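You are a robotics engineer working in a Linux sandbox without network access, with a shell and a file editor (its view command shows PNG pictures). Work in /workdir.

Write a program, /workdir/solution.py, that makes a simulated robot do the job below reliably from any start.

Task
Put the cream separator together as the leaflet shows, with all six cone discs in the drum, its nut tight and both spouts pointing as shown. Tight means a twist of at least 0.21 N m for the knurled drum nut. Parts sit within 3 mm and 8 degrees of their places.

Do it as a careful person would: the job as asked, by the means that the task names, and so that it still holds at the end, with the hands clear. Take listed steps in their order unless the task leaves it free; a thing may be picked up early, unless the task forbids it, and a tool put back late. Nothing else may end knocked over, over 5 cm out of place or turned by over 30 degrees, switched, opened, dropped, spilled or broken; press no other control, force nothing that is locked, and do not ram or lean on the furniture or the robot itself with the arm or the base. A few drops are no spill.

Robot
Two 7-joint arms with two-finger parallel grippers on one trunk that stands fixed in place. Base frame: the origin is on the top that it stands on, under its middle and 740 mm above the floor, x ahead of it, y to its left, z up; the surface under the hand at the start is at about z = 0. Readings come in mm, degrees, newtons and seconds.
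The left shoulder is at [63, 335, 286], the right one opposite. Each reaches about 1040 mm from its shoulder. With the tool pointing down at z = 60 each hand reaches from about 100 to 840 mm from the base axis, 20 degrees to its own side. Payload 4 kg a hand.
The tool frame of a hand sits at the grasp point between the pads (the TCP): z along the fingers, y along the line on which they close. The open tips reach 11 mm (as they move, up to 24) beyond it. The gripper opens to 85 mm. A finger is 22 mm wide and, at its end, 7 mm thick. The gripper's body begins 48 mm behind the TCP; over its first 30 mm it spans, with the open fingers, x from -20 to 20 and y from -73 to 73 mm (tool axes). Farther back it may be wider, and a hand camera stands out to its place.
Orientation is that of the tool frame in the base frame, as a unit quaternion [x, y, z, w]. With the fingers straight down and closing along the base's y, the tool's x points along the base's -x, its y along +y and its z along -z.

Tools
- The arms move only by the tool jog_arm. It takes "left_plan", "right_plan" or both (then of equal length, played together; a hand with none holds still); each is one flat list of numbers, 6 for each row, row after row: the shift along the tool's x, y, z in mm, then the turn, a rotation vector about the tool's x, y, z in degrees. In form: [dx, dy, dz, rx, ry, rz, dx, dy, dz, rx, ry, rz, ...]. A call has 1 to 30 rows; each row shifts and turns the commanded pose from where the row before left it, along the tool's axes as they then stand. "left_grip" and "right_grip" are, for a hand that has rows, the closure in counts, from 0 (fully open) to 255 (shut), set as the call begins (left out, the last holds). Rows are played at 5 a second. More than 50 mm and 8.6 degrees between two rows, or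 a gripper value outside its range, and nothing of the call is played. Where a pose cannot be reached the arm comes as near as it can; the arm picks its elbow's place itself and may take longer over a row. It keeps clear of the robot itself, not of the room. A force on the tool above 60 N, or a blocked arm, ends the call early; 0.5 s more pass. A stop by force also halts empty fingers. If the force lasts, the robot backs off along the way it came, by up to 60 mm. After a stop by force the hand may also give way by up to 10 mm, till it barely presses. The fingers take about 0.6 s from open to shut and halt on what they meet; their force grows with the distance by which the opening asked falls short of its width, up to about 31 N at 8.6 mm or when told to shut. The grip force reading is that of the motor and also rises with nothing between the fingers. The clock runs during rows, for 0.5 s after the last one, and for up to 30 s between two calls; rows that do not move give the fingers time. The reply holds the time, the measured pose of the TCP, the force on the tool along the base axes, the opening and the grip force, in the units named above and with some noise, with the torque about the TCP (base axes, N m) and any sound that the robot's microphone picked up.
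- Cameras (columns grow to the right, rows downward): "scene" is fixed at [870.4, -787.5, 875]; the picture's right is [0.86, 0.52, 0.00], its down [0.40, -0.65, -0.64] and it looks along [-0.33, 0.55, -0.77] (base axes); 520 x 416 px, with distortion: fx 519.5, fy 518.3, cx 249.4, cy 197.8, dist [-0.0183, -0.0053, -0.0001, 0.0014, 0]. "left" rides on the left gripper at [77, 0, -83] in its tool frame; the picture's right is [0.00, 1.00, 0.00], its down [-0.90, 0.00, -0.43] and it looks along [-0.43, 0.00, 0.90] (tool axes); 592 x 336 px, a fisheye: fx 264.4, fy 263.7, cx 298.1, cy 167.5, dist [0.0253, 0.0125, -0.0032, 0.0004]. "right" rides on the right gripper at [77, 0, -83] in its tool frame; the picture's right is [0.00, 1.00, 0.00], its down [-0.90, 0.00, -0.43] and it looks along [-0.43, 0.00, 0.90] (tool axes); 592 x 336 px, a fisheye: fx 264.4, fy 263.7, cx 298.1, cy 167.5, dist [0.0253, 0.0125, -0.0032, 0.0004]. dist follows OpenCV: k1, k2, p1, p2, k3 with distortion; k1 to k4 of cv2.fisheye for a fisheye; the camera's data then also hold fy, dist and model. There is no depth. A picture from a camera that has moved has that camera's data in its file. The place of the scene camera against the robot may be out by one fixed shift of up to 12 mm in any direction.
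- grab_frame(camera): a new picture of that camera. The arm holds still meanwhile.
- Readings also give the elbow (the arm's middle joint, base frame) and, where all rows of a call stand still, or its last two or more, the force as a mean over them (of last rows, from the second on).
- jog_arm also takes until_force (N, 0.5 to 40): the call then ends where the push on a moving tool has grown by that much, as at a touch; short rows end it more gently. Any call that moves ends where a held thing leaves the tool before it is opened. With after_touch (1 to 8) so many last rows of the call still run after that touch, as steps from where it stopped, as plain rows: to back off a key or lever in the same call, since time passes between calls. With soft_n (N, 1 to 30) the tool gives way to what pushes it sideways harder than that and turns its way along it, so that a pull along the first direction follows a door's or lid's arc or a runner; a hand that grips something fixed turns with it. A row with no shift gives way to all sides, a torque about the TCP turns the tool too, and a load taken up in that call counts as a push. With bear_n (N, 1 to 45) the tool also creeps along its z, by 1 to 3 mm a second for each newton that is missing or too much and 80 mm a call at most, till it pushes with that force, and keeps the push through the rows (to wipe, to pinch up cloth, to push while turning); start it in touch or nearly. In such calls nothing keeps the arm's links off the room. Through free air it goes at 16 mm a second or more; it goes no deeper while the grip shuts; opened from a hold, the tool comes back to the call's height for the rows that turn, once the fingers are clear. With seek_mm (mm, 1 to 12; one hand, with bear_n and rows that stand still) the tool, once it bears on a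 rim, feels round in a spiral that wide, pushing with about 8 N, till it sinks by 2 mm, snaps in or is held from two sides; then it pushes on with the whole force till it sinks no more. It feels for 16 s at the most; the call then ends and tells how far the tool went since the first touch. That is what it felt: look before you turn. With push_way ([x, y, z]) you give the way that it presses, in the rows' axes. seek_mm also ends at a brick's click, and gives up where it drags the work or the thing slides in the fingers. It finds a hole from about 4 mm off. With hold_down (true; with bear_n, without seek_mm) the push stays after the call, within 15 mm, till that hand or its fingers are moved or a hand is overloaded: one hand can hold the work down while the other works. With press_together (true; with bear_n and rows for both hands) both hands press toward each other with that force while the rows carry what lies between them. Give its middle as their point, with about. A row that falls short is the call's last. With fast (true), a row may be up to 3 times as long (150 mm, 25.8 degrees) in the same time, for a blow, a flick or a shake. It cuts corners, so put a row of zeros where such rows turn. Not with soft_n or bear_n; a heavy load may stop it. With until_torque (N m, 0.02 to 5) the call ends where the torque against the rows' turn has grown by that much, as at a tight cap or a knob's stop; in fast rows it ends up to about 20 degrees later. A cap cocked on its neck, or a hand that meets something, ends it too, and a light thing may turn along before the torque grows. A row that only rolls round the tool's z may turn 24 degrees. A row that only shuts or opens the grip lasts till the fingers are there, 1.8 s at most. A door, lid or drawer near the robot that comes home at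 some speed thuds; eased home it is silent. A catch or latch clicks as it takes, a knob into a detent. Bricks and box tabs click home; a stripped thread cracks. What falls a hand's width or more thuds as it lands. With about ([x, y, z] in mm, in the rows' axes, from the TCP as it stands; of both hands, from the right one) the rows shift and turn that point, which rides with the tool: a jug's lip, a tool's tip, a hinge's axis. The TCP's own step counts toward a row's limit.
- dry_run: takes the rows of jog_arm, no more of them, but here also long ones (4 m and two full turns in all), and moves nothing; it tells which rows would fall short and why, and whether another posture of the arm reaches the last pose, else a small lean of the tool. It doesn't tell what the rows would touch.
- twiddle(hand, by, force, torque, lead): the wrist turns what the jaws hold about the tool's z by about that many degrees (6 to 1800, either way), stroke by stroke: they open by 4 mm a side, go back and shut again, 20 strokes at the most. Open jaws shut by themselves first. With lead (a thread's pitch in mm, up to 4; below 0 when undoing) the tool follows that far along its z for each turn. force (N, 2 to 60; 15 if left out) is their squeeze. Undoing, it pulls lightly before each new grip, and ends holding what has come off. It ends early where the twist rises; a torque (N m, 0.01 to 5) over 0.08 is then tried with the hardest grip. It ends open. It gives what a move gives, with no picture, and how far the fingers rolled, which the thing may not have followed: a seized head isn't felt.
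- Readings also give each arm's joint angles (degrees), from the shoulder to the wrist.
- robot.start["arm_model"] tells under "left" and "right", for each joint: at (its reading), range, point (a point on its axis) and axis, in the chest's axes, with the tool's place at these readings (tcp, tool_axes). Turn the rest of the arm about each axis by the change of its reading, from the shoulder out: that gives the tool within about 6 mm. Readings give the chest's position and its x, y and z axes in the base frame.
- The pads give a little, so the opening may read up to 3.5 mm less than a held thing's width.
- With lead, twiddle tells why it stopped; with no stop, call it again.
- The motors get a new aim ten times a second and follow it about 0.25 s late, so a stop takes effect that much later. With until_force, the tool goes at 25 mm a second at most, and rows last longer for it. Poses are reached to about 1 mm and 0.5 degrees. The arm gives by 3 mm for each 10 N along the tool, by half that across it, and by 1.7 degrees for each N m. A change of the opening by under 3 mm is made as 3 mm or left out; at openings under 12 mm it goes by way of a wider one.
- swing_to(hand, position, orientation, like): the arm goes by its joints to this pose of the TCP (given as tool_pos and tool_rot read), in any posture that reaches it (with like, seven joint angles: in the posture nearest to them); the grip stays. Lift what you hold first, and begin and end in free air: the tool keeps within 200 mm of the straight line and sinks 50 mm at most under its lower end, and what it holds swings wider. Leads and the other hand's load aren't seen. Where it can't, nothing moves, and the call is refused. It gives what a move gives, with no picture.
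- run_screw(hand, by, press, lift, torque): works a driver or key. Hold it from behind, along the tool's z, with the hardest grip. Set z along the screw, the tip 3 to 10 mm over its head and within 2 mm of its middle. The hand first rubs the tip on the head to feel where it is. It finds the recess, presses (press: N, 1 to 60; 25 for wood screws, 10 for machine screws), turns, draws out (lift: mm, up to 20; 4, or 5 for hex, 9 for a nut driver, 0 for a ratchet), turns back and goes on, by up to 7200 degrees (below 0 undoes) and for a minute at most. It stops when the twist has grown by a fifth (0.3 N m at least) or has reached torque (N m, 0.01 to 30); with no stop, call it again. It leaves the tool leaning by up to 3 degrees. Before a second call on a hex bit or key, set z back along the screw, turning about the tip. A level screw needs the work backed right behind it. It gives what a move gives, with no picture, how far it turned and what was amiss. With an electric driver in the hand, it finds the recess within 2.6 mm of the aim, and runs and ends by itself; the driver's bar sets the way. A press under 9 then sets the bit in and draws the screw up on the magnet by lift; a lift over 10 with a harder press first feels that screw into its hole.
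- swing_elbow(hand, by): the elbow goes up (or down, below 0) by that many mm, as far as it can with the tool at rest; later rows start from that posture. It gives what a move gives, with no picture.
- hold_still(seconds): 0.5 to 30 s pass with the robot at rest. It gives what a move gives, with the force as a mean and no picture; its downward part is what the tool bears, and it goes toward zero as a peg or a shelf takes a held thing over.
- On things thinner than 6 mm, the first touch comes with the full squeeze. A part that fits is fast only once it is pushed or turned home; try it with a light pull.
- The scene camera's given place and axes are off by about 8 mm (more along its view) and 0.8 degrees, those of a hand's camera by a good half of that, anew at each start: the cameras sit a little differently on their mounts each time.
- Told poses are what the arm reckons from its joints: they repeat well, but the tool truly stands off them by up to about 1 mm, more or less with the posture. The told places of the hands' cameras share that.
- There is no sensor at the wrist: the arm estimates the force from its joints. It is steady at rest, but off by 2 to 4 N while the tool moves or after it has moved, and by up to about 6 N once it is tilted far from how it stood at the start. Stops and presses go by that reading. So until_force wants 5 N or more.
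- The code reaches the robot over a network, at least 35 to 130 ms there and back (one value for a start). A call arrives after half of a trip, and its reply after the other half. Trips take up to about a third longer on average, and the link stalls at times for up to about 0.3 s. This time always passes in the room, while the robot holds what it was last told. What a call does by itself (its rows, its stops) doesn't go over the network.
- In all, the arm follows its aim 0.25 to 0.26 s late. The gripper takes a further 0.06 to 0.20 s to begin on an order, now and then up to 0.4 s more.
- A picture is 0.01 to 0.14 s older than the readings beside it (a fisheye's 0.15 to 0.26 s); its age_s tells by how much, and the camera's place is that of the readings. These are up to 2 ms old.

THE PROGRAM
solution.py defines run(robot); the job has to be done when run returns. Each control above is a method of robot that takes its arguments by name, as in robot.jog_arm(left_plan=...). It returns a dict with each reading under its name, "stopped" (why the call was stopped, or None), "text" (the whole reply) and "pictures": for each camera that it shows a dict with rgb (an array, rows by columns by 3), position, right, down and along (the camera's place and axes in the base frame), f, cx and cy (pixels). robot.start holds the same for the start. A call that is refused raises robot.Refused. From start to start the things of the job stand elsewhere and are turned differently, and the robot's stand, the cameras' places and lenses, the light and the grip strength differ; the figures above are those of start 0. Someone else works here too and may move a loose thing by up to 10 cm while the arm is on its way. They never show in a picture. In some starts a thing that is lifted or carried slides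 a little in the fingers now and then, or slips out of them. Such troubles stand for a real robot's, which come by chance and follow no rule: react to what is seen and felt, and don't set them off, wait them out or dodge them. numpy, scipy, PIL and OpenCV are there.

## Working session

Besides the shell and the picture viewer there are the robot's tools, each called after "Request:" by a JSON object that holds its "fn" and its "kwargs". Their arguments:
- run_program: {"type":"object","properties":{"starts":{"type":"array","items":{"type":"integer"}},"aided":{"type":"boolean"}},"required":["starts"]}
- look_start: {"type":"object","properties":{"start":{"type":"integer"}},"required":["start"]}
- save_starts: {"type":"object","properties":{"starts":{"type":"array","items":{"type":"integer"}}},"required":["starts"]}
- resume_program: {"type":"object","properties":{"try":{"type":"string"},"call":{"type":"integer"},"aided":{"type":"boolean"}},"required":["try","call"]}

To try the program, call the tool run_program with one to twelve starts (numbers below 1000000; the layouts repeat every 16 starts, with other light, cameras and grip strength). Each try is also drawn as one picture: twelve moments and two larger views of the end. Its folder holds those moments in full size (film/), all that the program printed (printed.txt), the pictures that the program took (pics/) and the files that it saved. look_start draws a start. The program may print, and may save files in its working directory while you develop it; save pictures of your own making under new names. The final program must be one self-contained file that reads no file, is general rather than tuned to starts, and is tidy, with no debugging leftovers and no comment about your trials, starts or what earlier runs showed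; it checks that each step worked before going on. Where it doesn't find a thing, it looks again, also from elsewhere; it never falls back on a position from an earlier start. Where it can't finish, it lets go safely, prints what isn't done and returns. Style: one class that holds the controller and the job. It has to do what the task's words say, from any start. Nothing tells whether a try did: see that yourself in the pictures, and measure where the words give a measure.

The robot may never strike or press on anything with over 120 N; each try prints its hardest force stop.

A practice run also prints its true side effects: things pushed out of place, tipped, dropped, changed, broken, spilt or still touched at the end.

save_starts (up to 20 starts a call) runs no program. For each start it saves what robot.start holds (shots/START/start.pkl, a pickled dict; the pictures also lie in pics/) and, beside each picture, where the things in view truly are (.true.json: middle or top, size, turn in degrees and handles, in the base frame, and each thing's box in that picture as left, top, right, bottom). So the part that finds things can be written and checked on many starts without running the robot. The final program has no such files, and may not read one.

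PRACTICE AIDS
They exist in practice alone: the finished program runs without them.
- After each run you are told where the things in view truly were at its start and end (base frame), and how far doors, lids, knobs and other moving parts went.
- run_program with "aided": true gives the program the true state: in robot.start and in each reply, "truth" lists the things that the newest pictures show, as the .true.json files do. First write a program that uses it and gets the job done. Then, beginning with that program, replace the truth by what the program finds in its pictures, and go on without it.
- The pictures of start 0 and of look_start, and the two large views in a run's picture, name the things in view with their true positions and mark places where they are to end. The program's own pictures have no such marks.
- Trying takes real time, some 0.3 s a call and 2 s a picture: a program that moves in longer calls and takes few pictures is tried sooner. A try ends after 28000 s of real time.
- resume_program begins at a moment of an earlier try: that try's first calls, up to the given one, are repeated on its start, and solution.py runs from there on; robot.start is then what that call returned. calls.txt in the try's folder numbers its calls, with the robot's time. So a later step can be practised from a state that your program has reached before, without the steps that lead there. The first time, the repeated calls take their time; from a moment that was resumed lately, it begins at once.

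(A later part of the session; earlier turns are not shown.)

```bash
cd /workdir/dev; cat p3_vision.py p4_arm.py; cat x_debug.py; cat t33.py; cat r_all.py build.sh
```

```text
# ---------------------------------------------------------------------------------- pictures

def project(view, points):
    local = apply(inverse(view.pose), points)
    k = view.distortion
    if view.fisheye:
        radius = norm(local[..., :2]) + 1e-9
        angle = np.arctan2(radius, local[..., 2])
        scale = angle * np.polyval([*k[::-1], 1], np.minimum(angle, 1.5) ** 2) / radius
    else:
        scale = 1 / np.maximum(local[..., 2], 1)
        squared = np.minimum((local[..., :2] ** 2).sum(-1) * scale ** 2, 1)
        scale = scale * np.polyval([k[4], k[1], k[0], 1], squared)
    return local[..., :2] * scale[..., None] * view.focal + view.centre


def in_picture(view, pixels, margin=3):
    rows, columns = view.image.shape[:2]
    x, y = pixels[..., 0], pixels[..., 1]
    within = (x >= margin) & (y >= margin) & (x < columns - margin) & (y < rows - margin)
    return within & (norm(pixels - view.centre) < 290 - margin)


def sample(image, pixels):
    """The image's values at an array of pixels with two leading dimensions."""
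    return cv2.remap(image, pixels.astype(np.float32), None, cv2.INTER_LINEAR,
                     borderMode=cv2.BORDER_REPLICATE)


def edge_strength(view, pixels, normals):
    """How clear an edge runs across the normals at these pixels: its contrast and 0 to 1."""
    gx, gy = (sample(gradient, pixels) for gradient in view.gradients)
    nx, ny = normals.T.astype(np.float32)[:, :, None, None]
    across = norm(gx * nx + gy * ny)
    excess = np.maximum(across - norm(gx * ny - gy * nx), 0) ** 2
    return across, excess / (excess + 6 ** 2)


def traced(view, shape, pose, others=()):
    """The visible outline: its points, their pixels, and the outline's normals in the picture."""
    points, directions = outline(shape, pose, view.pose[:3, 3], [*others, *view.hand_bodies])
    pixels = project(view, points)
    tangents = project(view, points + directions * 0.5) - pixels
    keep = in_picture(view, pixels)
    return points[keep], pixels[keep], unit(tangents[keep])[:, ::-1] * (1, -1)


def edges_near(view, shape, pose, reach, others=()):
    """For each outline point, the edges within reach pixels to either side of it."""
    points, pixels, normals = traced(view, shape, pose, others)
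    if not len(points):
        return None
    steps = np.arange(-reach - 0.5, reach + 0.6, 0.5)
    contrast, strength = edge_strength(view, pixels[:, None] + steps[:, None] * normals[:, None],
                                       normals)
    left, middle, right = contrast[:, :-2], contrast[:, 1:-1], contrast[:, 2:]
    peak = (middle > left) & (middle >= right)
    offsets = steps[1:-1] + peak * 0.25 * (right - left) / np.maximum(2 * middle - left - right, 1e-6)
    moved = project(view, points[:, None] + 0.1 * np.eye(3)) - pixels[:, None]
    return SimpleNamespace(points=points, offsets=offsets, strength=strength[:, 1:-1] * peak,
                           slope=10 * (moved * normals[:, None]).sum(2))


def motion_rows(edges, frame):
    """How each point's offset follows a small shift along a frame's axes and a turn about them."""
    turning = np.radians(np.cross(edges.points - frame[:3, 3], edges.slope))
    return np.hstack([edges.slope @ frame[:3, :3], turning @ frame[:3, :3]])


def motion(step):
    return shift(step[:3]) @ turn(step[3:6])


def align(rows, edges, reach, spread, wanted):
    """The step that lays the outline on its edges, drawn toward wanted within spread."""
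    offsets = np.vstack([e.offsets for e in edges])
    strength = np.vstack([e.strength for e in edges])
    prior = np.diag(1 / np.square(spread))
    step = np.zeros(rows.shape[1])
    for width in np.geomspace(max(reach / 2, 0.7), 0.7, 8):
        miss = offsets - (rows @ step)[:, None]
        weights = strength * np.exp(-0.5 * (miss / width) ** 2)
        total = weights.sum(1)
        aim = (weights * offsets).sum(1) / (total + 1e-9)
        weighted = rows.T * total / (total + 0.3) / (2 + width) ** 2
        step = np.linalg.solve(weighted @ rows + prior, weighted @ aim + prior @ wanted)
    support = (strength * np.exp(-0.5 * (offsets - (rows @ step)[:, None]) ** 2 / 0.8 ** 2)).max(1)
    return step, support


def refine(views, shape, pose, spread, others=(), reaches=(5, 3, 2), frame=None):
    """The pose that fits the views best, and the share of its outline that lies on edges.

    spread tells how far it is likely to be off: along the frame's x, y, z and about them.
    """
    frame = shift(apply(pose, shape[0].middle)) if frame is None else frame
    within, moved, score = inverse(frame) @ pose, np.zeros(6), 0.0
    for reach in reaches:
        edges = [e for e in (edges_near(v, shape, pose, reach, others) for v in views) if e]
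        if sum(len(e.points) for e in edges) < 15:
            return pose, 0.0
        rows = np.vstack([motion_rows(e, frame @ shift(moved[:3])) for e in edges])
        step, support = align(rows, edges, reach, spread, -moved)
        moved += step
        pose, score = frame @ motion(moved) @ within, support.mean()
    return pose, score


def slide(views, shape, pose, offsets, others=()):
    """How well the outline lies on edges when it is shifted by each of the offsets."""
    total, count = np.zeros(len(offsets)), 0
    for view in views:
        points, _, normals = traced(view, shape, pose, others)
        every = max(1, len(points) // 120)
        points, normals = points[::every], normals[::every]
        if len(points):
            pixels = project(view, points[:, None] + offsets)
            total += (edge_strength(view, pixels, normals)[1] * in_picture(view, pixels)).sum(0)
            count += len(points)
    return total / max(count, 30)


CAMERA_PITCH = 25.5
MOUNT = shift(77, 0, -83) @ turn(-Y * CAMERA_PITCH) @ turn(Z * 90)


def make_view(picture, camera_pose, tool=None, opening=85):
    image = cv2.GaussianBlur(picture['rgb'].astype(np.float32), (0, 0), 0.7)
    return SimpleNamespace(
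        wood=np.median(tones(image[60:190:4, 120:470:4]), axis=(0, 1)),
        image=image, pose=camera_pose, tool=tool, opening=opening,
        gradients=[cv2.Sobel(image, -1, dx, 1 - dx, scale=1 / 8) for dx in (1, 0)],
        focal=np.array([picture['f'], picture['fy']]), centre=np.array([picture['cx'], picture['cy']]),
        distortion=np.array(picture['dist']), fisheye=picture['model'] == 'fisheye',
        hand_bodies=[] if tool is None else fingers(tool, opening) + fingers(tool, opening, KNUCKLE))


def told_pose(picture):
    pose = shift(picture['position'])
    axes = np.array([picture['right'], picture['down'], picture['along']]).T
    pose[:3, :3] = Rotation.from_matrix(axes).as_matrix()
    return pose



def without_hand(view):
    return SimpleNamespace(**{**vars(view), 'hand_bodies': []})


def mount_from_pads(views):
    """The hand camera's mount, roughly: the finger pads are at known places in the tool."""
    offsets = grid((9, 0.75), (9, 0.75), (20, 2))
    scores = sum(slide([without_hand(view)], *pad, offsets @ view.pose[:3, :3].T)
                 for view in views for pad in fingers(view.tool, view.opening))
    return MOUNT @ shift(-offsets[scores.argmax()])


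def calibrate(views, stand, mount):
    """The hand camera's mount and the stand's pose, from views at several wrist angles."""
    spread = (3, 3, 6, 0.35, 0.35, 0.2, 20, 20, 0.3, 0.03, 0.03, 10)
    height = stand[2, 3]
    for reach in (5, 3, 2, 2):
        rows, edges = [], []
        for view in views:
            view.pose = view.tool @ mount
            sights = [(without_hand(view), *pad, 0) for pad in fingers(view.tool, view.opening)]
            for source, shape, pose, loose in [*sights, (view, SHAPES['stand'], stand, 1)]:
                found = edges_near(source, shape, pose, reach)
                if found:
                    edges.append(found)
                    rows.append(np.hstack([-motion_rows(found, view.pose),
                                           loose * motion_rows(found, stand)]))
        off = inverse(mount) @ MOUNT
        wanted = np.r_[off[:3, 3], rotation_vector(off), 0, 0, height - stand[2, 3], 0, 0, 0]
        step, _ = align(np.vstack(rows), edges, reach, spread, wanted)
        mount, stand = mount @ motion(step[:6]), stand @ motion(step[6:])
    return mount, stand

# ---------------------------------------------------------------------------------- the arms

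HANDS = ('right', 'left')
OTHER = {'right': 'left', 'left': 'right'}
SIDE = {'right': -1, 'left': 1}
SHOULDER = {hand: np.array([62, 335 * SIDE[hand], 286.0]) for hand in HANDS}
UPPER_ARM, FOREARM, HAND = 421, 314, 310
PARKED = {hand: shift(470, SIDE[hand] * 450, 300) @ pointing_down(0) for hand in HANDS}
PARKED_JOINTS = {hand: [-16 * SIDE[hand], 22, 0, 80, 0, 78, -16 * SIDE[hand]] for hand in HANDS}
FELL_SHORT = ('out of reach', 'would meet', 'was blocked', 'leant on')


def elbow_for(hand, tool):
    """The highest place of the elbow for a tool pose, and the wrist's place."""
    wrist = tool[:3, 3] - HAND * tool[:3, 2]
    span = wrist - SHOULDER[hand]
    length = norm(span)
    along = min((length ** 2 + UPPER_ARM ** 2 - FOREARM ** 2) / (2 * length), UPPER_ARM)
    upward = unit(Z - span * span[2] / length ** 2)
    return (SHOULDER[hand] + along * span / length + np.sqrt(UPPER_ARM ** 2 - along ** 2) * upward,
            wrist)


def slack(hand, tool):
    """How far the arm stays within its limits at a tool pose, roughly in degrees."""
    elbow, wrist = elbow_for(hand, tool)
    length = norm(wrist - SHOULDER[hand])
    forearm = (wrist - elbow) @ tool[:3, :3]
    bend = angle_between(forearm, Z)
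    twisted = abs(bearing(forearm)) if tool[2, 2] < -0.75 else 0
    from_trunk = max(wrist[0], abs(wrist[1]) - 100) - 170
    from_other_arm = min(SIDE[hand] * wrist[1], SIDE[hand] * tool[1, 3]) + 250
    return min(min(724 - length, length - 260, from_trunk, from_other_arm) / 2,
               113 - bend, bend - 12, 160 - twisted)


def twist(hand, tool):
    """How far the wrist is twisted. Under a hand that leans steeply, much twist lowers the elbow."""
    elbow, wrist = elbow_for(hand, tool)
    return abs(bearing((wrist - elbow) @ tool[:3, :3]))


def lean_of(tool):
    return angle_between(tool[:3, 2], -Z)


def outward(hand, place):
    """The bearing of a place from the shoulder: the yaw at which the wrist is least twisted."""
    return bearing(place - SHOULDER[hand])


def within_reach(hand, tool, limit):
    """The tool's pose, drawn toward the middle of the arm's range by up to limit if it lies beyond."""
    for _ in range(limit // 3):
        if slack(hand, tool) > 0:
            break
        toward = SHOULDER[hand] + 480 * heading(outward(hand, tool[:3, 3])) - tool[:3, 3]
        tool = shift(3 * unit(toward * (1, 1, 0))) @ tool
    return tool


def straight_way(hand, start, goal, step):
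    """Poses from start to goal, one for each row; the wrist turns the way round that it can."""
    def coordinates(tool):
        lean = swing(-Z, tool[:3, 2])
        middle = outward(hand, elbow_for(hand, tool)[1])
        yaw = bearing((turn(-lean) @ tool)[:3, 0])
        return np.r_[tool[:3, 3], lean, middle + wrap(yaw - middle)]

    first = coordinates(start)
    change = coordinates(goal) - first
    turning = norm(change[3:6]) + abs(change[6])
    count = max(1, int(np.ceil(max(norm(change[:3]) / step, turning / 8.2))))
    return [shift(c[:3]) @ turn(c[3:6]) @ pointing_down(c[6])
            for c in first + np.outer(np.arange(1, count + 1) / count, change)]


def way_over(hand, start, goal, heights, points):
    """Poses that lead the tool, and the points that ride with it, over a height map to the goal."""
    way = [start, *straight_way(hand, start, goal, 44)]
    needed = np.array([pose[2, 3] + 22 - headroom(heights, pose, points) for pose in way])
    needed = np.maximum(needed, np.maximum(np.r_[needed[1:], 0], np.r_[0, needed[:-1]]))
    needed = np.maximum(needed, [pose[2, 3] for pose in way])
    levels = np.minimum(np.maximum.accumulate(needed), np.maximum.accumulate(needed[::-1])[::-1])
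    way = [within_reach(hand, raised(pose, level - pose[2, 3]), 12) for pose, level in zip(way, levels)]
    return way[int(levels[0] < start[2, 3] + 1):] + [goal] * int(np.abs(way[-1] - goal).max() > 0.01)


def is_passable(hand, way):
    return all(slack(hand, pose) > -2 for pose in way)


def can_get_to(hand, tool, heights):
    """Whether an open hand can come to a pose from its parking place, and so go back too."""
    return is_passable(hand, way_over(hand, PARKED[hand], tool, heights, hand_points(85)))


def rows_along(poses):
    return [np.r_[change[:3, 3], rotation_vector(change)]
            for change in (inverse(a) @ b for a, b in zip(poses, poses[1:]))]


def rolls(angle):
    """Rows that turn the tool about its own axis."""
    count = int(abs(angle) // 20) + 1
    return [np.r_[0, 0, 0, 0, 0, angle / count]] * count


def arm_points(hand, tool):
    """Points along the underside of the upper arm and the forearm."""
    elbow, wrist = elbow_for(hand, tool)
    return np.vstack([np.linspace(SHOULDER[hand], elbow, 24)[4:], np.linspace(elbow, wrist, 12)]) - 58 * Z


def hand_boxes(opening):
    """Boxes round one half of the hand, its camera and the wrist: two corners and a spacing of points."""
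    tip, half = tip_reach(opening), opening / 2
    return [((-11, half, tip - 12), (11, half + 7, tip), 5),
            ((-14, half, tip - 30), (14, half + 15, tip - 12), 9),
            ((-20, half, -48), (20, half + 28, tip - 30), 13),
            ((-20, 0, -78), (20, 50 + 0.27 * opening, -48), 14),
            ((40, 0, -100), (92, 15, -66), 15),
            ((-40, 0, -100), (40, 40, -78), 16), ((-44, 0, -310), (44, 44, -140), 30)]


@functools.lru_cache(32)
def hand_points(opening):
    """Points all over the hand, in the tool's frame."""
    points = np.vstack([
        np.stack(np.meshgrid(*(np.linspace(a, b, int((b - a) / step) + 2) for a, b in zip(low, high))),
                 -1).reshape(-1, 3) for low, high, step in hand_boxes(opening)])
    return np.vstack([points, points * (1, -1, 1)])


def fouls(opening, points, margin=0):
    """Whether the hand, coming in along its fingers, meets one of these points in the tool's frame."""
    points = np.c_[points[:, 0], np.abs(points[:, 1]), points[:, 2]]
    return any(((points[:, :2] + margin > low[:2]).all(1) & (points - margin < high).all(1)).any()
               for low, high, _ in hand_boxes(opening))


def hands_clash(between, held_width, openings):
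    """Whether a hand that comes in and shuts meets the other one, which then opens and leaves.

    between: the pose of the hand that comes, in the other one's frame.
    """
    holding = apply(inverse(between), hand_points(held_width))
    come = apply(between, hand_points(min(openings)))
    return (any(fouls(opening, holding, 3) for opening in openings)
            or any(fouls(held_width + play, come, 3) for play in (0, 12)))

import pickle, time as _time, traceback, sys
np.set_printoptions(suppress=True, linewidth=200, precision=2)
def fmt(p): return f'{p[:3,3].round(1)} z{(p[:3,2][:2]*57.3).round(1)} yaw {bearing(p[:3,0]):.1f}'
class Spy:
    """counts calls, logs the unusual lines of replies"""
    def __init__(s, robot, n=0): s.r, s.n, s.start, s.Refused = robot, n, robot.start, robot.Refused; s.truth = {}; s.last = robot.start
    def __getattr__(s, name):
        def call(**kw):
            try: L = getattr(s.r, name)(**kw)
            finally: s.n += 1
            s.last = L
            extra = [l for l in L['text'].split('\n') if l and not l.startswith(('left_', 'right_', 'chest', 'time', 'truth', 'hardest', 'stops so')) and 'joints allow' not in l]
            if extra and name != 'grab_frame': print(f'   ![{s.n}]', ' | '.join(extra).replace('the force on the tool changed by as much as was asked; the commanded pose now lies on the row\'s line, as far along as the tool got', 'touch')[:420])
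            return L
        return call
_best_fit = best_fit
def best_fit(views, kind, *a):
    p, sc = _best_fit(views, kind, *a); print(f'  fit {kind} {sc:.2f}', fmt(p)); return p, sc
_fit_anyhow = fit_anyhow
def fit_anyhow(views, kind, place, extent, *a):
    p, sc = _fit_anyhow(views, kind, place, extent, *a); print(f'  anyhow e{extent} {sc:.2f}', middle_of(kind, p).round(), f'tilt {tilt_of(p):.0f}', flush=True); return p, sc
class Dev(Assembler):
    tag = ''
    def look(s):
        v = super().look(); L = s.robot.last; hand = s.hand
        s.pname = f'p{s.robot.n:04d}_{hand[0]}_{s.tag}'.replace(' ', '_')
        pickle.dump(dict(pic=L['pictures'][hand], hand=hand, truth=L.get('truth'), read={k: x for k, x in s.state.items() if k not in ('pictures', 'truth')}, world=s.world()), open(s.pname + '.pkl', 'wb'))
        return v
    def world(s): return {k: x for k, x in vars(s).items() if k not in ('robot', 'state', 'view', 'fitted')} | {'count': len(s.fitted)}
    def snap(s, name):
        pickle.dump(s.world(), open(f'snap{s.robot.n}.pkl', 'wb')); print(f'== snap {s.robot.n} t={s.state["time"]} cpu={_time.process_time():.0f} {name}', flush=True)
    def restore(s, f):
        vars(s).update(pickle.load(open(f, 'rb'))); s.tried = []; s.lost = getattr(s, 'lost', None); [vars(t).setdefault('fallen', False) for t in s.things]; s.fitted = LEAFLET[:s.count]; s.robot.n = int(f.split('snap')[-1][:-4])
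    def show(s, tag=''):
        L = s.state; h = s.hand
        print(f'  {tag} {h[0]} pos', L[h + '_tool_pos'], 'open', L[h + '_opening'], L[h + '_finger_force'], 'q', [int(x) for x in L[h + '_joint angles']], 'elb', round(L[h + '_elbow'][2] - elbow_for(h, s.tool(h))[0][2]), 'n', s.robot.n)
    def tru(s, name, near=None):
        T = [t for t in s.robot.last.get('truth') or [] if name in t['name'] and (name != 'float' or t['name'] == name)]
        if near is not None: T = sorted(T, key=lambda t: np.linalg.norm(np.array(t['centre']) - near))[:1]
        return [f"T{t['centre']} y{t['yaw']} t{t['tilt']} z{t['foot_top_z']}" for t in T]
    def calibrate_camera(s):
        r = super().calibrate_camera(); d = inverse(MOUNT) @ s.mount[s.hand]; print(f'  cal {s.hand} {r:.2f}', d[:3, 3], rotation_vector(d), fmt(s.stand), s.tru('stand')); return r
    def survey(s): s.tag = 'survey'; super().survey(); s.snap('survey')
    def plan(s, step, thing):
        p = super().plan(step, thing); print(*((f'  plan {p.hand} merit {p.merit:.1f} wide {p.wide:.0f} grip {p.grip.width}/{p.grip.tips} lean {lean_of(p.grasp):.0f}', fmt(thing.pose @ p.grasp)) if p else ['  NO PLAN'])); return p
    def locate(s, thing):
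        try: r = super().locate(thing); print(f'  moved {r:.1f}', end=''); return r
        finally: print('  loc', s.pname, s.tru(thing.kind, thing.pose[:3, 3]))
    def pick(s, step): super().pick(step); s.show('picked')
    def unfold(s): s.show('unfold'); super().unfold(); s.show('unfolded')
    def sight_load(s, view, sw):
        a = s.load.held; r = super().sight_load(view, sw); d = s.load.held @ inverse(a)
        print(f'  held {r:.2f} d', (s.load.held - a)[:3, 3].round(1), rotation_vector(d).round(1), 'open', s.opening(), s.pname, s.tru(s.load.kind, s.tool()[:3, 3]), (view.tool @ s.load.held)[:3, 3].round(1)); return r
    def sight_machine(s, view, others):
        b = s.stand; r = super().sight_machine(view, others); print(f'  stand {r:.2f} d', (s.stand - b)[:3, 3].round(1), f'yaw {bearing(s.stand[:3,0]):.1f}', s.tru('stand')); return r
    def push(s, goal, way, force):
        r = super().push(goal, way, force); print(f'  push short {r:.1f} off', (s.tool() - goal)[:3, 3].round(1), 'F', s.state[s.hand + '_force'], 'n', s.robot.n); return r
    def lift_ring(s, step):
        o = s.opening()
        try: super().lift_ring(step)
        finally: print('  ring', o, s.opening(), s.pname, s.tru('ring'))
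    def sight_seated(s, step, height=0):
        r = super().sight_seated(step, height); seat = s.stand @ step.seat
        print(f'  check {LAST[0]:.2f}', fmt(inverse(seat) @ r), f'misfit {misfit(step, inverse(s.stand) @ r):.1f}', s.pname, s.tru(step.kind, seat[:3, 3] + 8 * Z)); return r
    def meeting(s, *a):
        p = super().meeting(*a)
        if s.load: print(*((f'  meeting {p.hand} merit {p.merit:.1f} wide {p.wide:.0f} grip {p.grip.width} lean {lean_of(p.grasp):.0f} tilts {lean_of(p.pose @ inverse(a[3])):.0f} {lean_of(p.pose @ p.grasp):.0f}',) if p else ['  NO MEETING']))
        return p
    def sight_offered(s, thing, views):
        a = thing.pose; s.show('offered')
        with s.other_hand(): s.show('taker')
        r = super().sight_offered(thing, views); print(f'  offered {r:.2f} d', (thing.pose - a)[:3, 3].round(1), rotation_vector(thing.pose @ inverse(a)).round(1), s.pname, s.tru(thing.kind, a[:3, 3]), middle_of(thing.kind, thing.pose).round(1)); return r
    def hand_over(s, plan): super().hand_over(plan); s.show('handed')
    def examine(s, *a):
        p, sc = super().examine(*a); print(f'  examined {sc:.2f}', s.pname); return p, sc
    def drag(s, thing): print('  DRAG', len(list(s.ways_to_drag(thing)))); super().drag(thing); s.show('dragged')
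    def set_fingers(s, o):
        super().set_fingers(o)
        if o == 0 and s.tag != 'drum nut': print('  shut', s.opening())
    def set_down(s, step, for_good=False): print('  SET DOWN'); super().set_down(step, for_good)
    def place_for_load(s, step, for_good):
        p = super().place_for_load(step, for_good); print('  place', fmt(p), f'tilt {tilt_of(p):.0f} tool', fmt(p @ inverse(s.load.held))); return p
    def hunt(s, step, place):
        print('  HUNT', place.round()); p = super().hunt(step, place); print('  found', fmt(p), f'tilt {tilt_of(p):.0f}', s.tru(step.kind, p[:3, 3])); return p
    def fit(s, step):
        s.tag = step.kind; print('--', len(s.fitted), step.kind); super().fit(step); s.snap(step.kind)
    def recover(s, attempt):
        s.show('trouble'); print('   ', s.tru(s.tag, s.tool()[:3, 3])); s.snap('trouble'); super().recover(attempt)
LAST = [0]; _refine = refine
def refine(*a):
    r = _refine(*a); LAST[0] = r[1]; return r
def guarded(f, b):
    out = sys.stdout; sys.stdout = open('log.txt', 'w'); msg = 'finished'
    try: f()
    except Exception as e: traceback.print_exc(file=sys.stdout); msg = repr(e)[:200]; b.snap('error')
    sys.stdout.close(); sys.stdout = out
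    print(len(b.fitted), 'fitted;', msg, '; t', b.state['time'], [l.strip().split(': ')[-1][4:50] for l in open('log.txt') if l.startswith(('Trying', 'Giving'))])
"""t33.py kinds.. : first sight_load of each carry at the stand in aided runs, against the truth, for several thresholds"""
import re,io,contextlib as cl
exec(open('/workdir/dev/pv.py').read().split("if __name__")[0].replace("open('/workdir/dev/'+f).read()","open('/workdir/dev/'+f).read().replace('if score < 0.45 else ()','if score < THR[0] else ()')"))
THR=[0.45]
for kind in sys.argv[1:]:
    E={}
    for log in sorted(glob.glob('/workdir/runs/03[57]*/log.txt')+glob.glob('/workdir/runs/04[35]*/log.txt')):
        run=log.split('/')[-2]; prev=''; n=0
        for l in open(log):
            m=re.match(r'\s+held .* p(\d+)_._'+kind.replace(' ','_')+' ',l)
            if m and prev.startswith('  picked') and n<2:
                n+=1; out=[]
                for thr in (0.45,0.6):
                    THR[0]=thr; v,b=pload(find(run,m[1]))
                    if run[:3] in('043','045') and kind in [s.kind for s in LEAFLET[11:]]: b.fitted=LEAFLET[11:11+b.count]
                    T=[t for t in v.truth or [] if t['name']==kind]
                    if not T or not b.load.grip.to_seat: break
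                    vars(b.load).update(unseen=0,gone=False)
                    try: sc=Assembler.sight_load(b,v,b.load.grip.swivel)
                    except RuntimeError: sc=0
                    p=v.tool@b.load.held; sk=skin_of(SHAPES[kind]); c=apply(p,(sk.min(0)+sk.max(0))/2)
                    t=min(T,key=lambda t:norm(t['centre']-c)); e=(c-t['centre'])@v.tool[:3,:3]
                    E.setdefault(thr,[]).append(e); out.append(f'{sc:.2f} {e.round(1)} t{tilt_of(p):.1f}')
                if out and (np.abs(E[0.45][-1]-E[0.6][-1]).max()>0.3 or norm(E[0.6][-1])>2.2): print(run,m[1],*out,'T t',t['tilt'],sep=' | ')
            prev=l
    for thr,e in E.items(): e=np.array(e); print(kind,thr,len(e),'mean',e.mean(0).round(1),'sd',e.std(0).round(1),'max',np.abs(e).max(0).round(1))
def run(robot):
    b = Dev(Spy(robot)); guarded(b.run, b)
#!/bin/bash
cd /workdir/dev; cat p1_geom.py p2_shapes.py p3_vision.py p3b_search.py p3c_fallen.py p4_arm.py p5_job.py "$@" > ../solution.py; python3 -c "import ast;ast.parse(open('../solution.py').read())"
```

```bash
cd /workdir/dev; export OMP_NUM_THREADS=1 OPENBLAS_NUM_THREADS=1; sed -i "s/Assembler.sight_load(b,v,b.load.grip.swivel)/Assembler.sight_load(b,v,getattr(b.load.grip,'swivel',3))/" t33.py; (time timeout 550 python3 t33.py "milk tank" > /tmp/t33a.txt 2>&1) 2>&1 | grep real & (timeout 550 python3 t33.py "float chamber" > /tmp/t33b.txt 2>&1) ; wait; cat /tmp/t33a.txt /tmp/t33b.txt
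```

```text
real	0m47.313s
035_start35 | 0351 | 0.55 [0.1 0.9 0. ] t1.3 | 0.62 [0.3 0.1 0.2] t2.5 | T t | 2
035_start42 | 0319 | 0.49 [-0.9  0.2  0.2] t1.1 | 0.65 [-0.2  0.5  0.6] t1.9 | T t | 2
037_start53 | 0317 | 0.47 [-1.9 -0.8  0.3] t1.4 | 0.64 [-0.9 -0.6  0.8] t2.2 | T t | 2
037_start54 | 0350 | 0.47 [-0.7  0.7  0.2] t1.7 | 0.64 [0.2 0.2 0.5] t2.6 | T t | 2
037_start56 | 0372 | 0.46 [ 0.3 -0.6  0.7] t2.0 | 0.64 [0.4 0.1 0.7] t2.8 | T t | 2
037_start58 | 0386 | 0.53 [-1.3  0.  -0.1] t2.0 | 0.57 [ 0.1 -0.5 -0.5] t1.2 | T t | 2
037_start60 | 0340 | 0.50 [ 0.2  1.3 -0.5] t1.7 | 0.59 [ 0.7  0.6 -0.1] t2.9 | T t | 2
043_start94 | 0388 | 0.56 [-0.3  0.9  0.1] t1.4 | 0.60 [-0.3  0.1 -0.1] t2.7 | T t | 2
045_start100 | 0145 | 0.50 [ 1.2 -0.7  0.5] t2.3 | 0.63 [-0.1 -0.4  0.6] t2.4 | T t | 2
045_start96 | 0274 | 0.52 [ 1.4 -0.6  0.7] t1.3 | 0.69 [-0.1 -0.7  0.4] t1.3 | T t | 2
milk tank 0.45 28 mean [0.  0.  0.3] sd [0.8 0.5 0.6] max [1.9 1.3 1.7]
milk tank 0.6 28 mean [ 0.1 -0.   0.3] sd [0.6 0.4 0.6] max [1.3 1.  1.7]
037_start48 | 0338 | 0.46 [ 0.2 -0.   0.1] t0.7 | 0.54 [ 0.6 -0.7 -0.4] t1.2 | T t | 2
037_start53 | 0287 | 0.47 [ 0.8  0.5 -0.3] t1.3 | 0.55 [ 1.1  0.1 -0.4] t1.2 | T t | 1
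037_start56 | 0339 | 0.48 [0.2 0.5 0.6] t1.5 | 0.58 [ 0.7 -0.   0.2] t0.9 | T t | 1
float chamber 0.45 29 mean [0.2 0.1 0.1] sd [0.4 0.4 0.5] max [0.9 1.  1.2]
float chamber 0.6 29 mean [0.2 0.  0.1] sd [0.4 0.4 0.5] max [1.1 1.  1.2]
```

```bash
cd /workdir/dev; cat p3b_search.py p3c_fallen.py; cat pv.py
```

```text
# ---------------------------------------------------------------------------------- searching

DIRECTIONS = 8
PAINTS = ('red', 'blue', 'yellow', 'black', 'pale')
FLAT, TIPPED = (4, 4, 0.3, 0.03, 0.03, 5), (4, 4, 1.5, 3, 3, 5)
CELL, MAP_CORNER, MAP_SIZE = 2, np.array([130, -760]), (340, 710)


def cells_of(points):
    return tuple(np.clip((points[:, :2] - MAP_CORNER) / CELL + 0.5, 0,
                         np.subtract(MAP_SIZE, 1)).astype(int).T)


def height_map(bodies, margin):
    """The height of the bodies over the table top, each grown sideways by the margin."""
    heights = np.zeros(MAP_SIZE, np.float32)
    for shape, pose in bodies:
        points = apply(pose, skin_of(shape))
        np.maximum.at(heights, cells_of(points), points[:, 2])
    size = 2 * round(margin / CELL) + 1
    return cv2.dilate(heights, cv2.getStructuringElement(cv2.MORPH_ELLIPSE, (size, size)))


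def headroom(heights, tool, points):
    """How far the points, which ride with the tool, stay above everything beneath them."""
    points = apply(tool, points)
    return (points[:, 2] - heights[cells_of(points)]).min()


def tones(image):
    """Redness, blueness and brightness on a scale that the exposure only shifts."""
    red, green, blue = np.moveaxis(np.log(image + 8), -1, 0)
    return np.stack([red - green, blue - green, (red + green + blue) / 3], -1)


def paint_shares(view, colours):
    """How much these colours look like each of the paints, against the wood round them."""
    red, blue, bright = np.moveaxis(tones(colours) - view.wood, -1, 0)
    shares = [np.minimum(red - 0.08, blue + red + 0.05 - 0.15) / 0.15,
              np.minimum(blue - 0.15, -red - 0.1) / 0.1,
              np.minimum((-blue - 0.08) / 0.15, (0.15 - red) / 0.1),
              np.minimum((-bright - 0.45) / 0.4, (0.4 - np.abs(red)) / 0.2),
              np.minimum(blue - 0.04, 0.02 - red) / 0.07 * (bright > -0.1) * (red > -0.2)]
    return np.clip(shares, 0, 1)


def open_pixels(view, bodies):
    """Which pixels show neither the camera's own hand nor one of the bodies."""
    mask = np.ones(view.image.shape[:2], np.uint8)
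    for group, margin in ((view.hand_bodies, 11), (bodies, 5)):
        for shape, pose in group:
            for piece in shape:
                pixels = project(view, apply(pose, skin_of([piece])[::3])).astype(np.int32)
                cv2.fillConvexPoly(mask, cv2.convexHull(pixels), 0)
        mask = cv2.erode(mask, np.ones((margin, margin), np.uint8))
    return mask


def layers_of(views, bodies):
    """A function that gives, for a height, maps of the edges and paints that would lie there.

    The bodies are known already, and are left out.
    """
    xs, ys = (corner + CELL * np.arange(size) for corner, size in zip(MAP_CORNER, MAP_SIZE))
    masks = [open_pixels(view, bodies) for view in views]
    angles = np.arange(DIRECTIONS)[:, None, None] * np.float32(2 * np.pi / DIRECTIONS)

    @functools.cache
    def layer(height):
        total = np.zeros((DIRECTIONS + len(PAINTS), len(xs), len(ys)), np.float32)
        weights = np.full(total.shape[1:], 0.01, np.float32)
        for view, mask in zip(views, masks):
            near = slice(*np.searchsorted(ys, view.pose[1, 3] + np.array([-330, 330])))
            if near.stop - near.start < 3:
                continue
            points = np.stack(np.meshgrid(xs, ys[near], [height], indexing='ij'), -1)[:, :, 0]
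            pixels = project(view, points)
            weight = unit(view.pose[:3, 3] - points)[..., 2] ** 4
            weight *= in_picture(view, pixels) * sample(mask, pixels)
            plan = sample(view.image, pixels)
            gx, gy = (cv2.Sobel(plan, -1, 1 - k, k, scale=1 / 8) for k in (1, 0))
            xx, yy, xy = ((a * b).sum(2) for a, b in ((gx, gx), (gy, gy), (gx, gy)))
            across = np.sqrt(np.abs((xx + yy) / 2 + (xx - yy) / 2 * np.cos(angles) + xy * np.sin(angles)))
            excess = np.maximum(across - np.roll(across, DIRECTIONS // 2, axis=0), 0) ** 2
            edges = [e - cv2.blur(e, (11, 11)) for e in excess / (excess + 8 ** 2)]
            total[:, :, near] += weight * np.concatenate([edges, paint_shares(view, plan)])
            weights[:, near] += weight
        return (total / weights * 100).astype(np.int8)

    return layer


def painted(shape, pose, eye, others=()):
    """Points on a shape's coloured faces that the eye sees, and the numbers of their paints."""
    points, paints = [np.zeros((0, 3))], []
    for piece in shape:
        if piece.paint in PAINTS:
            spots, normals = surface(piece, pose, 150)
            spots = spots[(unit(eye - spots) * normals).sum(1) > 0.3]
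            points.append(spots[~hidden(spots, eye, [(shape, pose), *others])][:25])
            paints += [PAINTS.index(piece.paint)] * len(points[-1])
    return np.vstack(points), np.array(paints, int)


def candidates(layer, shape, attitudes, free, count=8):
    """The likeliest poses of a shape in the free cells of the map.

    Each attitude is a pose at the origin and the yaws by which it is tried.
    """
    rows, columns = MAP_SIZE
    best, which, poses = np.full(MAP_SIZE, -1, np.float32), np.zeros(MAP_SIZE, int), []
    for rest, yaws in attitudes:
        eye = apply(rest, shape[0].middle) + 3000 * Z
        edges, directions = (
            np.vstack([a[::len(a) // 70 + 1] for a in arrays])
            for arrays in zip(*(outline([piece], rest, eye, [(shape, rest)]) for piece in shape)))
        spots, paints = painted(shape, rest, eye)
        for yaw in yaws:
            normals = np.round((bearing(directions.T) + yaw + 90) / 180 * DIRECTIONS).astype(int)
            score = np.zeros(MAP_SIZE, np.float32)
            for points, maps, weight in ((edges, normals % DIRECTIONS, 1),
                                         (spots, paints + DIRECTIONS, 0.2)):
                total = np.zeros(MAP_SIZE, np.int16)
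                cells = np.round(apply(turn(Z * yaw), points) / (CELL, CELL, 5)).astype(int)
                for (i, j, level), k in zip(cells, maps):
                    part = layer(5 * level)[k, max(i, 0):rows + min(i, 0), max(j, 0):columns + min(j, 0)]
                    total[max(-i, 0):rows - max(i, 0), max(-j, 0):columns - max(j, 0)] += part
                score += total * np.float32(weight / max(len(points), 1))
            which[score > best] = len(poses)
            best = np.maximum(best, score)
            poses.append(turn(Z * yaw) @ rest)
    best[~free] = -1
    for _ in range(count):
        row, column = (int(c) for c in np.unravel_index(best.argmax(), MAP_SIZE))
        yield shift(*(MAP_CORNER + (row * CELL, column * CELL)), 0) @ poses[which[row, column]]
        cv2.circle(best, (column, row), 10, -1, -1)


def paint_match(views, shape, pose, others=()):
    """The share of a shape's coloured faces that show their paint in the views."""
    shares = []
    for view in views:
        points, paints = painted(shape, pose, view.pose[:3, 3], [*others, *view.hand_bodies])
        pixels = project(view, points)
        seen = in_picture(view, pixels)
        if seen.any():
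            colours = sample(view.image, pixels[None, seen])[0]
            shares += list(paint_shares(view, colours)[paints[seen], np.arange(seen.sum())])
    return np.mean(shares) if shares else 0.0


def own_up(pose):
    """The direction of that axis of a thing which points upward."""
    axis = np.abs(pose[2, :3]).argmax()
    return pose[:3, axis] * np.sign(pose[2, axis])


def resting(kind, pose, floor=0):
    return raised(pose, floor - apply(pose, skin_of(SHAPES[kind]))[:, 2].min())


def attitudes(kind):
    """The ways in which a thing may stand on the table or on a board, as candidates wants them."""
    level, all_round = np.eye(4), range(0, 360, 6)
    if kind in FIXTURES:
        return [(level, all_round if kind == 'stand' else np.arange(-15, 15.1, 1.5))]
    if kind == 'crank' or 'spout' in kind:
        return [(resting(kind, turn(X * 90 * (kind == 'crank')), floor), all_round) for floor in (0, 10)]
    skin = skin_of(SHAPES[kind])
    foot = np.hypot(*skin[skin[:, 2] < 0.1, :2].T).max()
    tilts = np.degrees(np.arcsin(np.minimum(10 / foot / np.array([2.6, 1.8, 1.25]), 0.55)))
    return [*((resting(kind, level, floor), [0]) for floor in (0, 10)),
            *((resting(kind, turn(Y * tilt)), range(0, 360, 45)) for tilt in tilts)]


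def rests(shape, pose, ground):
    """The ways in which a shape can rest about there: as given, level, or over a board's edge."""
    skin = skin_of(shape)
    pivot = apply(pose, skin.mean(0))

    def lowered(attitude):
        return raised(attitude, -headroom(ground, attitude, skin))

    level = lowered(turn(swing(own_up(pose), Z), pivot) @ pose)
    found = [pose] + [level] * bool(np.abs(level - pose).max() > 0.6 or is_tipped(pose))
    points = apply(level, skin)
    borne = points[:, 2] < ground[cells_of(points)] + 6
    if points[:, 2].min() > 0.5 and not ground[cells_of(points)].all():
        away = unit((pivot - points[borne].mean(0)) * (1, 1, 0))
        for tilt in range(2, 40, 2):
            tipped = lowered(turn(np.cross(Z, away) * tilt, pivot) @ level)
            if apply(tipped, skin)[:, 2].min() < 0.5:
                return [*found, tipped]
    return found


def is_tipped(pose):
    return angle_between(own_up(pose), Z) > 1


def nearest_views(views, pose, count=2):
    return sorted(views, key=lambda view: norm((view.pose - pose)[:2, 3]))[:count]


def other_attitudes(views, kind, guess, others):
    """The three likeliest poses of a thing about where a guess has it, in whatever attitude."""
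    shape, offsets = SHAPES[kind], grid((15, 1.5), (15, 1.5), (0, 1))
    middle = skin_of(shape).mean(0)
    poses = [turn(Z * yaw) @ rest for rest, yaws in attitudes(kind) for yaw in yaws]
    poses = [shift((apply(guess, middle) - apply(pose, middle)) * (1, 1, 0)) @ pose for pose in poses]
    poses = sorted(poses, key=lambda pose: norm(rotation_vector(inverse(guess) @ pose)))[:26]
    scores = np.array([slide(nearest_views(views, guess), shape, pose, offsets, others) for pose in poses])
    return [shift(offsets[scores[k].argmax()]) @ poses[k] for k in np.argsort(-scores.max(1))[:3]]


def best_of(*fits):
    return max(fits, key=lambda fit: fit[1])


def ranked(fits):
    return sorted(fits, key=lambda fit: -fit[1])


def rated(views, shape, pose, spread, others, reaches=(4, 3, 2)):
    """The refined pose, and a score that counts its paints as well as its edges."""
    pose, score = refine(views, shape, pose, spread, others, reaches)
    return pose, score + 0.2 * paint_match(views, shape, pose, others)


def best_fit(views, kind, guesses, ground, others):
    """The pose near one of the guesses in which a thing fits the views best, and its score."""
    shape, fits = SHAPES[kind], []
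    for guess in guesses:
        nearest = nearest_views(views, guess)
        for pose in [guess] if kind in FIXTURES else rests(shape, guess, ground):
            tipped = is_tipped(pose)
            pose, score = rated(nearest, shape, pose, TIPPED if tipped else FLAT, others)
            if tipped:
                beneath = ground[cells_of(apply(pose, skin_of(shape) * 1.15))]
                score -= 0.03 if np.ptp(beneath) > 5 else 0.1
            fits.append((pose, score))
    return best_of(*fits)


def nudged(views, shape, pose, others, offsets, turns=((0, 0, 0),), about=None, toll=0):
    """The best of the poses that one of the turns and one of the offsets give.

    about: the point about which it turns, if not its origin. toll: what each mm of offset costs.
    """
    poses = [turn(vector, pose[:3, 3] if about is None else about) @ pose for vector in turns]
    scores = np.array([slide(views, shape, turned, offsets, others) for turned in poses])
    which, where = np.unravel_index((scores - toll * norm(offsets)).argmax(), scores.shape)
    return shift(offsets[where]) @ poses[which]


def aimed(views, kind, pose, others):
    """A spout's pose, turned about its axis so that its pipe fits best, and how well that shows."""
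    body, piece = SHAPES[kind]
    others, near = [([body], pose), *others], grid((1.5, 0.75), (1.5, 0.75), (0, 1))

    def merit(turned):
        return (slide(views, [piece], turned, near, others).max()
                + paint_match(views, [piece], turned, others))

    pose = max((pose @ turn(Z * yaw) for yaw in range(0, 360, 3)), key=merit)
    pose, score = refine(views, [piece], pose, (0.1, 0.1, 0.5, 0.1, 0.1, 3), others, (4, 3, 2), pose)
    share = paint_match(views, [piece], pose, others)
    return pose, score + 0.2 * share if share > 0.18 else share


# ---------------------------------------------------------------------------------- fallen parts

TILTS_AT_REST = {'crank': (90, -90), 'drum bottom': (0, 30, 108), 'sealing ring': (0, 22),
                 'cone disc': (0, 35, 126, 150, 180), 'drum hood': (0, 90, 126, 180),
                 'drum nut': (0, 90), 'float': (0, 20, 134), 'milk tank': (0, 20, 61, 180),
                 'tap': (85,)}
REVERSIBLE = ('sealing ring', 'drum nut')
ANYHOW = (5, 5, 4, 10, 10, 10)


def main_body(kind):
    """A part's shape without a pipe, if it has one."""
    return SHAPES[kind][:1] if 'spout' in kind else SHAPES[kind]


def middle_of(kind, pose):
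    return apply(pose, skin_of(main_body(kind)).mean(0))


def fallen_attitudes(kind):
    """The ways in which a part may lie after a fall, as candidates wants them."""
    spacing = 6 if kind in ('crank', 'drum bottom', 'tap') else 15
    centred = shift(-middle_of(kind, np.eye(4)))
    return [(resting(kind, turn(X * tilt) @ centred, floor), range(0, 360, spacing if tilt % 180 else 360))
            for tilt in TILTS_AT_REST.get(kind, (0, 20, 90, 160, 180)) for floor in (0, 10)]


def all_attitudes(kind):
    """Attitudes of a part whose axis points evenly in all directions."""
    if kind == 'crank':
        return [turn(Z * yaw) @ turn(X * side) for side in (90, -90) for yaw in range(0, 360, 6)]
    heights = np.linspace(1, -1, 200)[:101 if kind in REVERSIBLE else None]
    return [turn(swing(Z, np.sqrt(1 - z * z) * heading(137.5 * k) + z * Z)) for k, z in enumerate(heights)]


def softened(view):
    gradients = [1.8 * cv2.GaussianBlur(gradient, (0, 0), 1.5) for gradient in view.gradients]
    return SimpleNamespace(**{**vars(view), 'gradients': gradients})


def rough_poses(views, kind, place, extent, supports):
    """For each attitude, where a part fits best near a place when it lies on one of the height maps."""
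    shape, views, fits = main_body(kind), [softened(view) for view in views], []
    skin = np.random.default_rng(0).permutation(skin_of(shape))[:250]
    across = grid(*[(extent, 2 if extent < 15 else 3)] * 2, (0, 1))
    for attitude in all_attitudes(kind):
        pose = shift(place * (1, 1, 0)) @ attitude @ shift(-skin.mean(0))
        points = (apply(pose, skin) + across[:, None]).reshape(-1, 3)
        lifts = [(heights[cells_of(points)] - points[:, 2]).reshape(len(across), -1).max(1).round()
                 for heights in supports]
        offsets = np.unique(np.vstack([across + np.outer(lift, Z) for lift in lifts]), axis=0)
        level = Z * np.median(offsets[:, 2])
        scores = slide(views, shape, shift(level) @ pose, offsets - level)
        fits.append((shift(offsets[scores.argmax()]) @ pose, scores.max()))
    return [pose for pose, _ in ranked(fits)]


def credibility(views, shape, pose, others):
    """From 0, for a pose that the views don't cover or that is a known twin's, to 1."""
    for other, place in others:
        least = 2.3 if place[2, 3] > 100 else 10
        if other is shape and norm((pose - place)[:3, 3]) < least:
            return 0
    shares = [len(traced(view, shape, pose, others)[0]) / len(outline(shape, pose, view.pose[:3, 3])[0])
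              for view in views]
    return min(1.7 * np.mean(shares), 1)


def showing_through(views, shape, pose, others):
    """How clearly the outlines of known bodies show where a part in this pose would cover them."""
    strengths = [np.zeros(40)]
    for view, (other, place) in itertools.product(views, others):
        if norm((place - pose)[:2, 3]) < 150:
            edges = edges_near(view, other, place, 1, [body for body in others if body[1] is not place])
            if edges:
                covered = hidden(edges.points, view.pose[:3, 3], [(shape, pose)])
                strengths.append(edges.strength.max(1)[covered])
    return np.concatenate(strengths).mean()


def fit_anyhow(views, kind, place, extent, supports, others):
    """The pose near a place, in whatever attitude, in which a part fits the views best, and its score."""
    def fitted(shape, poses, reaches):
        skin, fits = skin_of(shape)[::3], []
        for pose in poses:
            pose, score = rated(views, shape, pose, ANYHOW, others, reaches)
            sunk = -max(headroom(heights, pose, skin) for heights in supports)
            fits.append((pose, score * credibility(views, shape, pose, others) - 0.04 * max(sunk - 2.5, 0)))
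        return ranked(fits)

    body = main_body(kind)
    flip = turn(X * 180, Z * skin_of(body)[:, 2].max() / 2)
    fits = fitted(body, rough_poses(views, kind, place, extent, supports)[:24], (6, 4, 3))
    poses = [pose for pose, _ in fits[:4]]
    fits = fitted(body, poses + [pose @ flip for pose in poses[:2]], (4, 3, 2))
    if 'spout' in kind:
        fits = fitted(SHAPES[kind], [aimed(views[:2], kind, pose, others)[0] for pose, _ in fits], (3, 2))
    pose, score = fits[0]
    return pose @ flip if kind in REVERSIBLE and pose[2, 2] < 0 else pose, score
"""pv.py run n1 n2 ...: saved pictures with the program's belief at that time (before the fit)"""
import sys, glob, pickle, os
exec(''.join(open('/workdir/dev/'+f).read() for f in ('p1_geom.py','p2_shapes.py','p3_vision.py','p3b_search.py','p3c_fallen.py','p4_arm.py','p5_job.py','x_debug.py')))
from prof import pack
def pload(f, mounts=None):
    d=pickle.load(open(f,'rb')); b=Dev.__new__(Dev); vars(b).update(d['world']); h=d['hand']; b.state=d['read']; b.fitted=LEAFLET[:b.count]
    tool=told_pose(d['pic'])@inverse(MOUNT); tool[:3,3]=d['read'][h+'_tool_pos']
    v=make_view(d['pic'],tool@(mounts or b.mount)[h],tool,d['read'][h+'_opening']); v.rgb=d['pic']['rgb']; v.name=os.path.basename(f)[:-4]; v.hand=h; v.truth=d['truth']
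    return v,b
def draw(v,bodies,crop=(148,20,448,320),s=2.1,cols=None):
    im=cv2.resize(v.rgb[crop[1]:crop[3],crop[0]:crop[2]],None,fx=s,fy=s,interpolation=cv2.INTER_CUBIC)
    for i,(sh,p) in enumerate(bodies):
        px=traced(v,sh,p,[b for j,b in enumerate(bodies) if j!=i and b[0][0].size<150])[1]
        for u in ((px-crop[:2]+0.5)*s-0.5): cv2.circle(im,tuple(np.round(u*8).astype(int)),7,(cols[i] if cols else (0,255,0)),-1,cv2.LINE_AA,3)
    cv2.putText(im,v.name,(2,14),0,0.5,(0,0,255),2); return im
def belief(v,b):
    B=b.bodies(); c=[(0,255,0)]*len(B)
    if b.load: B.append((SHAPES[b.load.kind],v.tool@b.load.held)); c.append((0,255,255))
    return B,c
def find(run,n): return glob.glob(f'/workdir/runs/{run}/p{int(n):04d}_*.pkl')[0]
def survey_of(run):
    """the first tour's views with calibrated mounts, and the world after the survey"""
    snaps=sorted(glob.glob(f'/workdir/runs/{run}/snap*.pkl'),key=lambda f:int(f.split('snap')[-1][:-4]))
    b=Assembler(SimpleNamespace(start={})); vars(b).update(pickle.load(open(snaps[0],'rb'))); b.fitted=[]
    return [pload(f,b.mount)[0] for f in sorted(glob.glob(f'/workdir/runs/{run}/p*.pkl'))[:7]],b
if __name__=='__main__':
    run=sys.argv[1]; ims=[]; full='full' in sys.argv; raw='raw' in sys.argv
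    for a in sys.argv[2:]:
        if a in('full','raw'): continue
        if ':' in a: run,a=a.split(':')
        v,b=pload(find(run,a)); B,c=belief(v,b)
        ims.append(draw(v,[] if raw else B,cols=c,**(dict(crop=(0,0,592,336),s=1.06) if full else {})))
    pack(ims,'/workdir/v/a.png')
```

```bash
cd /workdir/dev; export OMP_NUM_THREADS=1 OPENBLAS_NUM_THREADS=1; (timeout 560 python3 t33.py "cone disc" "drum hood" "drum nut" "float" > /tmp/t33a.txt 2>&1) & (timeout 560 python3 t33.py "drum bottom" "tap" "sealing ring" "cream spout" "skim milk spout" "crank" > /tmp/t33b.txt 2>&1) ; wait; grep -v '^0' /tmp/t33a.txt /tmp/t33b.txt; grep -c '^0' /tmp/t33a.txt /tmp/t33b.txt
```

```text
/tmp/t33a.txt:cone disc 0.45 50 mean [-0.2 -0.2  0.7] sd [0.4 0.6 0.5] max [1.  1.9 1.9]
/tmp/t33a.txt:cone disc 0.6 50 mean [-0.4 -0.2  0.9] sd [0.6 0.6 0.8] max [2.3 1.9 2.7]
/tmp/t33a.txt:drum hood 0.45 23 mean [0.1 0.1 0.2] sd [0.4 0.6 0.4] max [0.8 1.4 0.8]
/tmp/t33a.txt:drum hood 0.6 23 mean [0.1 0.1 0.2] sd [0.4 0.6 0.4] max [0.8 1.4 0.8]
/tmp/t33a.txt:float 0.45 26 mean [ 0.2 -0.1  0.1] sd [0.4 0.6 0.5] max [1.  1.6 1. ]
/tmp/t33a.txt:float 0.6 26 mean [ 0.2 -0.1  0.2] sd [0.4 0.6 0.5] max [1.  1.6 1.5]
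/tmp/t33b.txt:drum bottom 0.45 29 mean [ 0.3  0.1 -0.2] sd [0.5 0.6 0.8] max [1.  1.6 3.7]
/tmp/t33b.txt:drum bottom 0.6 29 mean [ 0.3  0.1 -0.1] sd [0.4 0.6 0.5] max [1.  1.6 1.6]
/tmp/t33b.txt:sealing ring 0.45 25 mean [ 0.3 -0.  -0.1] sd [0.5 0.6 0.9] max [1.6 1.7 2.8]
/tmp/t33b.txt:sealing ring 0.6 25 mean [ 0.3 -0.   0.1] sd [0.4 0.6 0.6] max [1.4 1.7 1.9]
/tmp/t33b.txt:cream spout 0.45 28 mean [ 0.6 -5.3  0.2] sd [3.4 1.4 0.4] max [6.4 7.  1. ]
/tmp/t33b.txt:cream spout 0.6 28 mean [ 0.6 -5.3  0.2] sd [3.4 1.4 0.4] max [6.4 7.  1. ]
/tmp/t33b.txt:skim milk spout 0.45 35 mean [-0.4  3.   0.3] sd [2.7 4.8 0.5] max [5.8 6.8 1.3]
/tmp/t33b.txt:skim milk spout 0.6 35 mean [-0.4  3.   0.3] sd [2.7 4.8 0.5] max [5.8 6.8 1.3]
/tmp/t33b.txt:crank 0.45 29 mean [-0.1 -0.1  0.4] sd [0.5 0.6 0.5] max [1.6 1.5 1.3]
/tmp/t33b.txt:crank 0.6 29 mean [-0.1 -0.2  0.3] sd [0.4 0.6 0.5] max [0.9 1.6 1.2]
/tmp/t33a.txt:10
/tmp/t33b.txt:69
```

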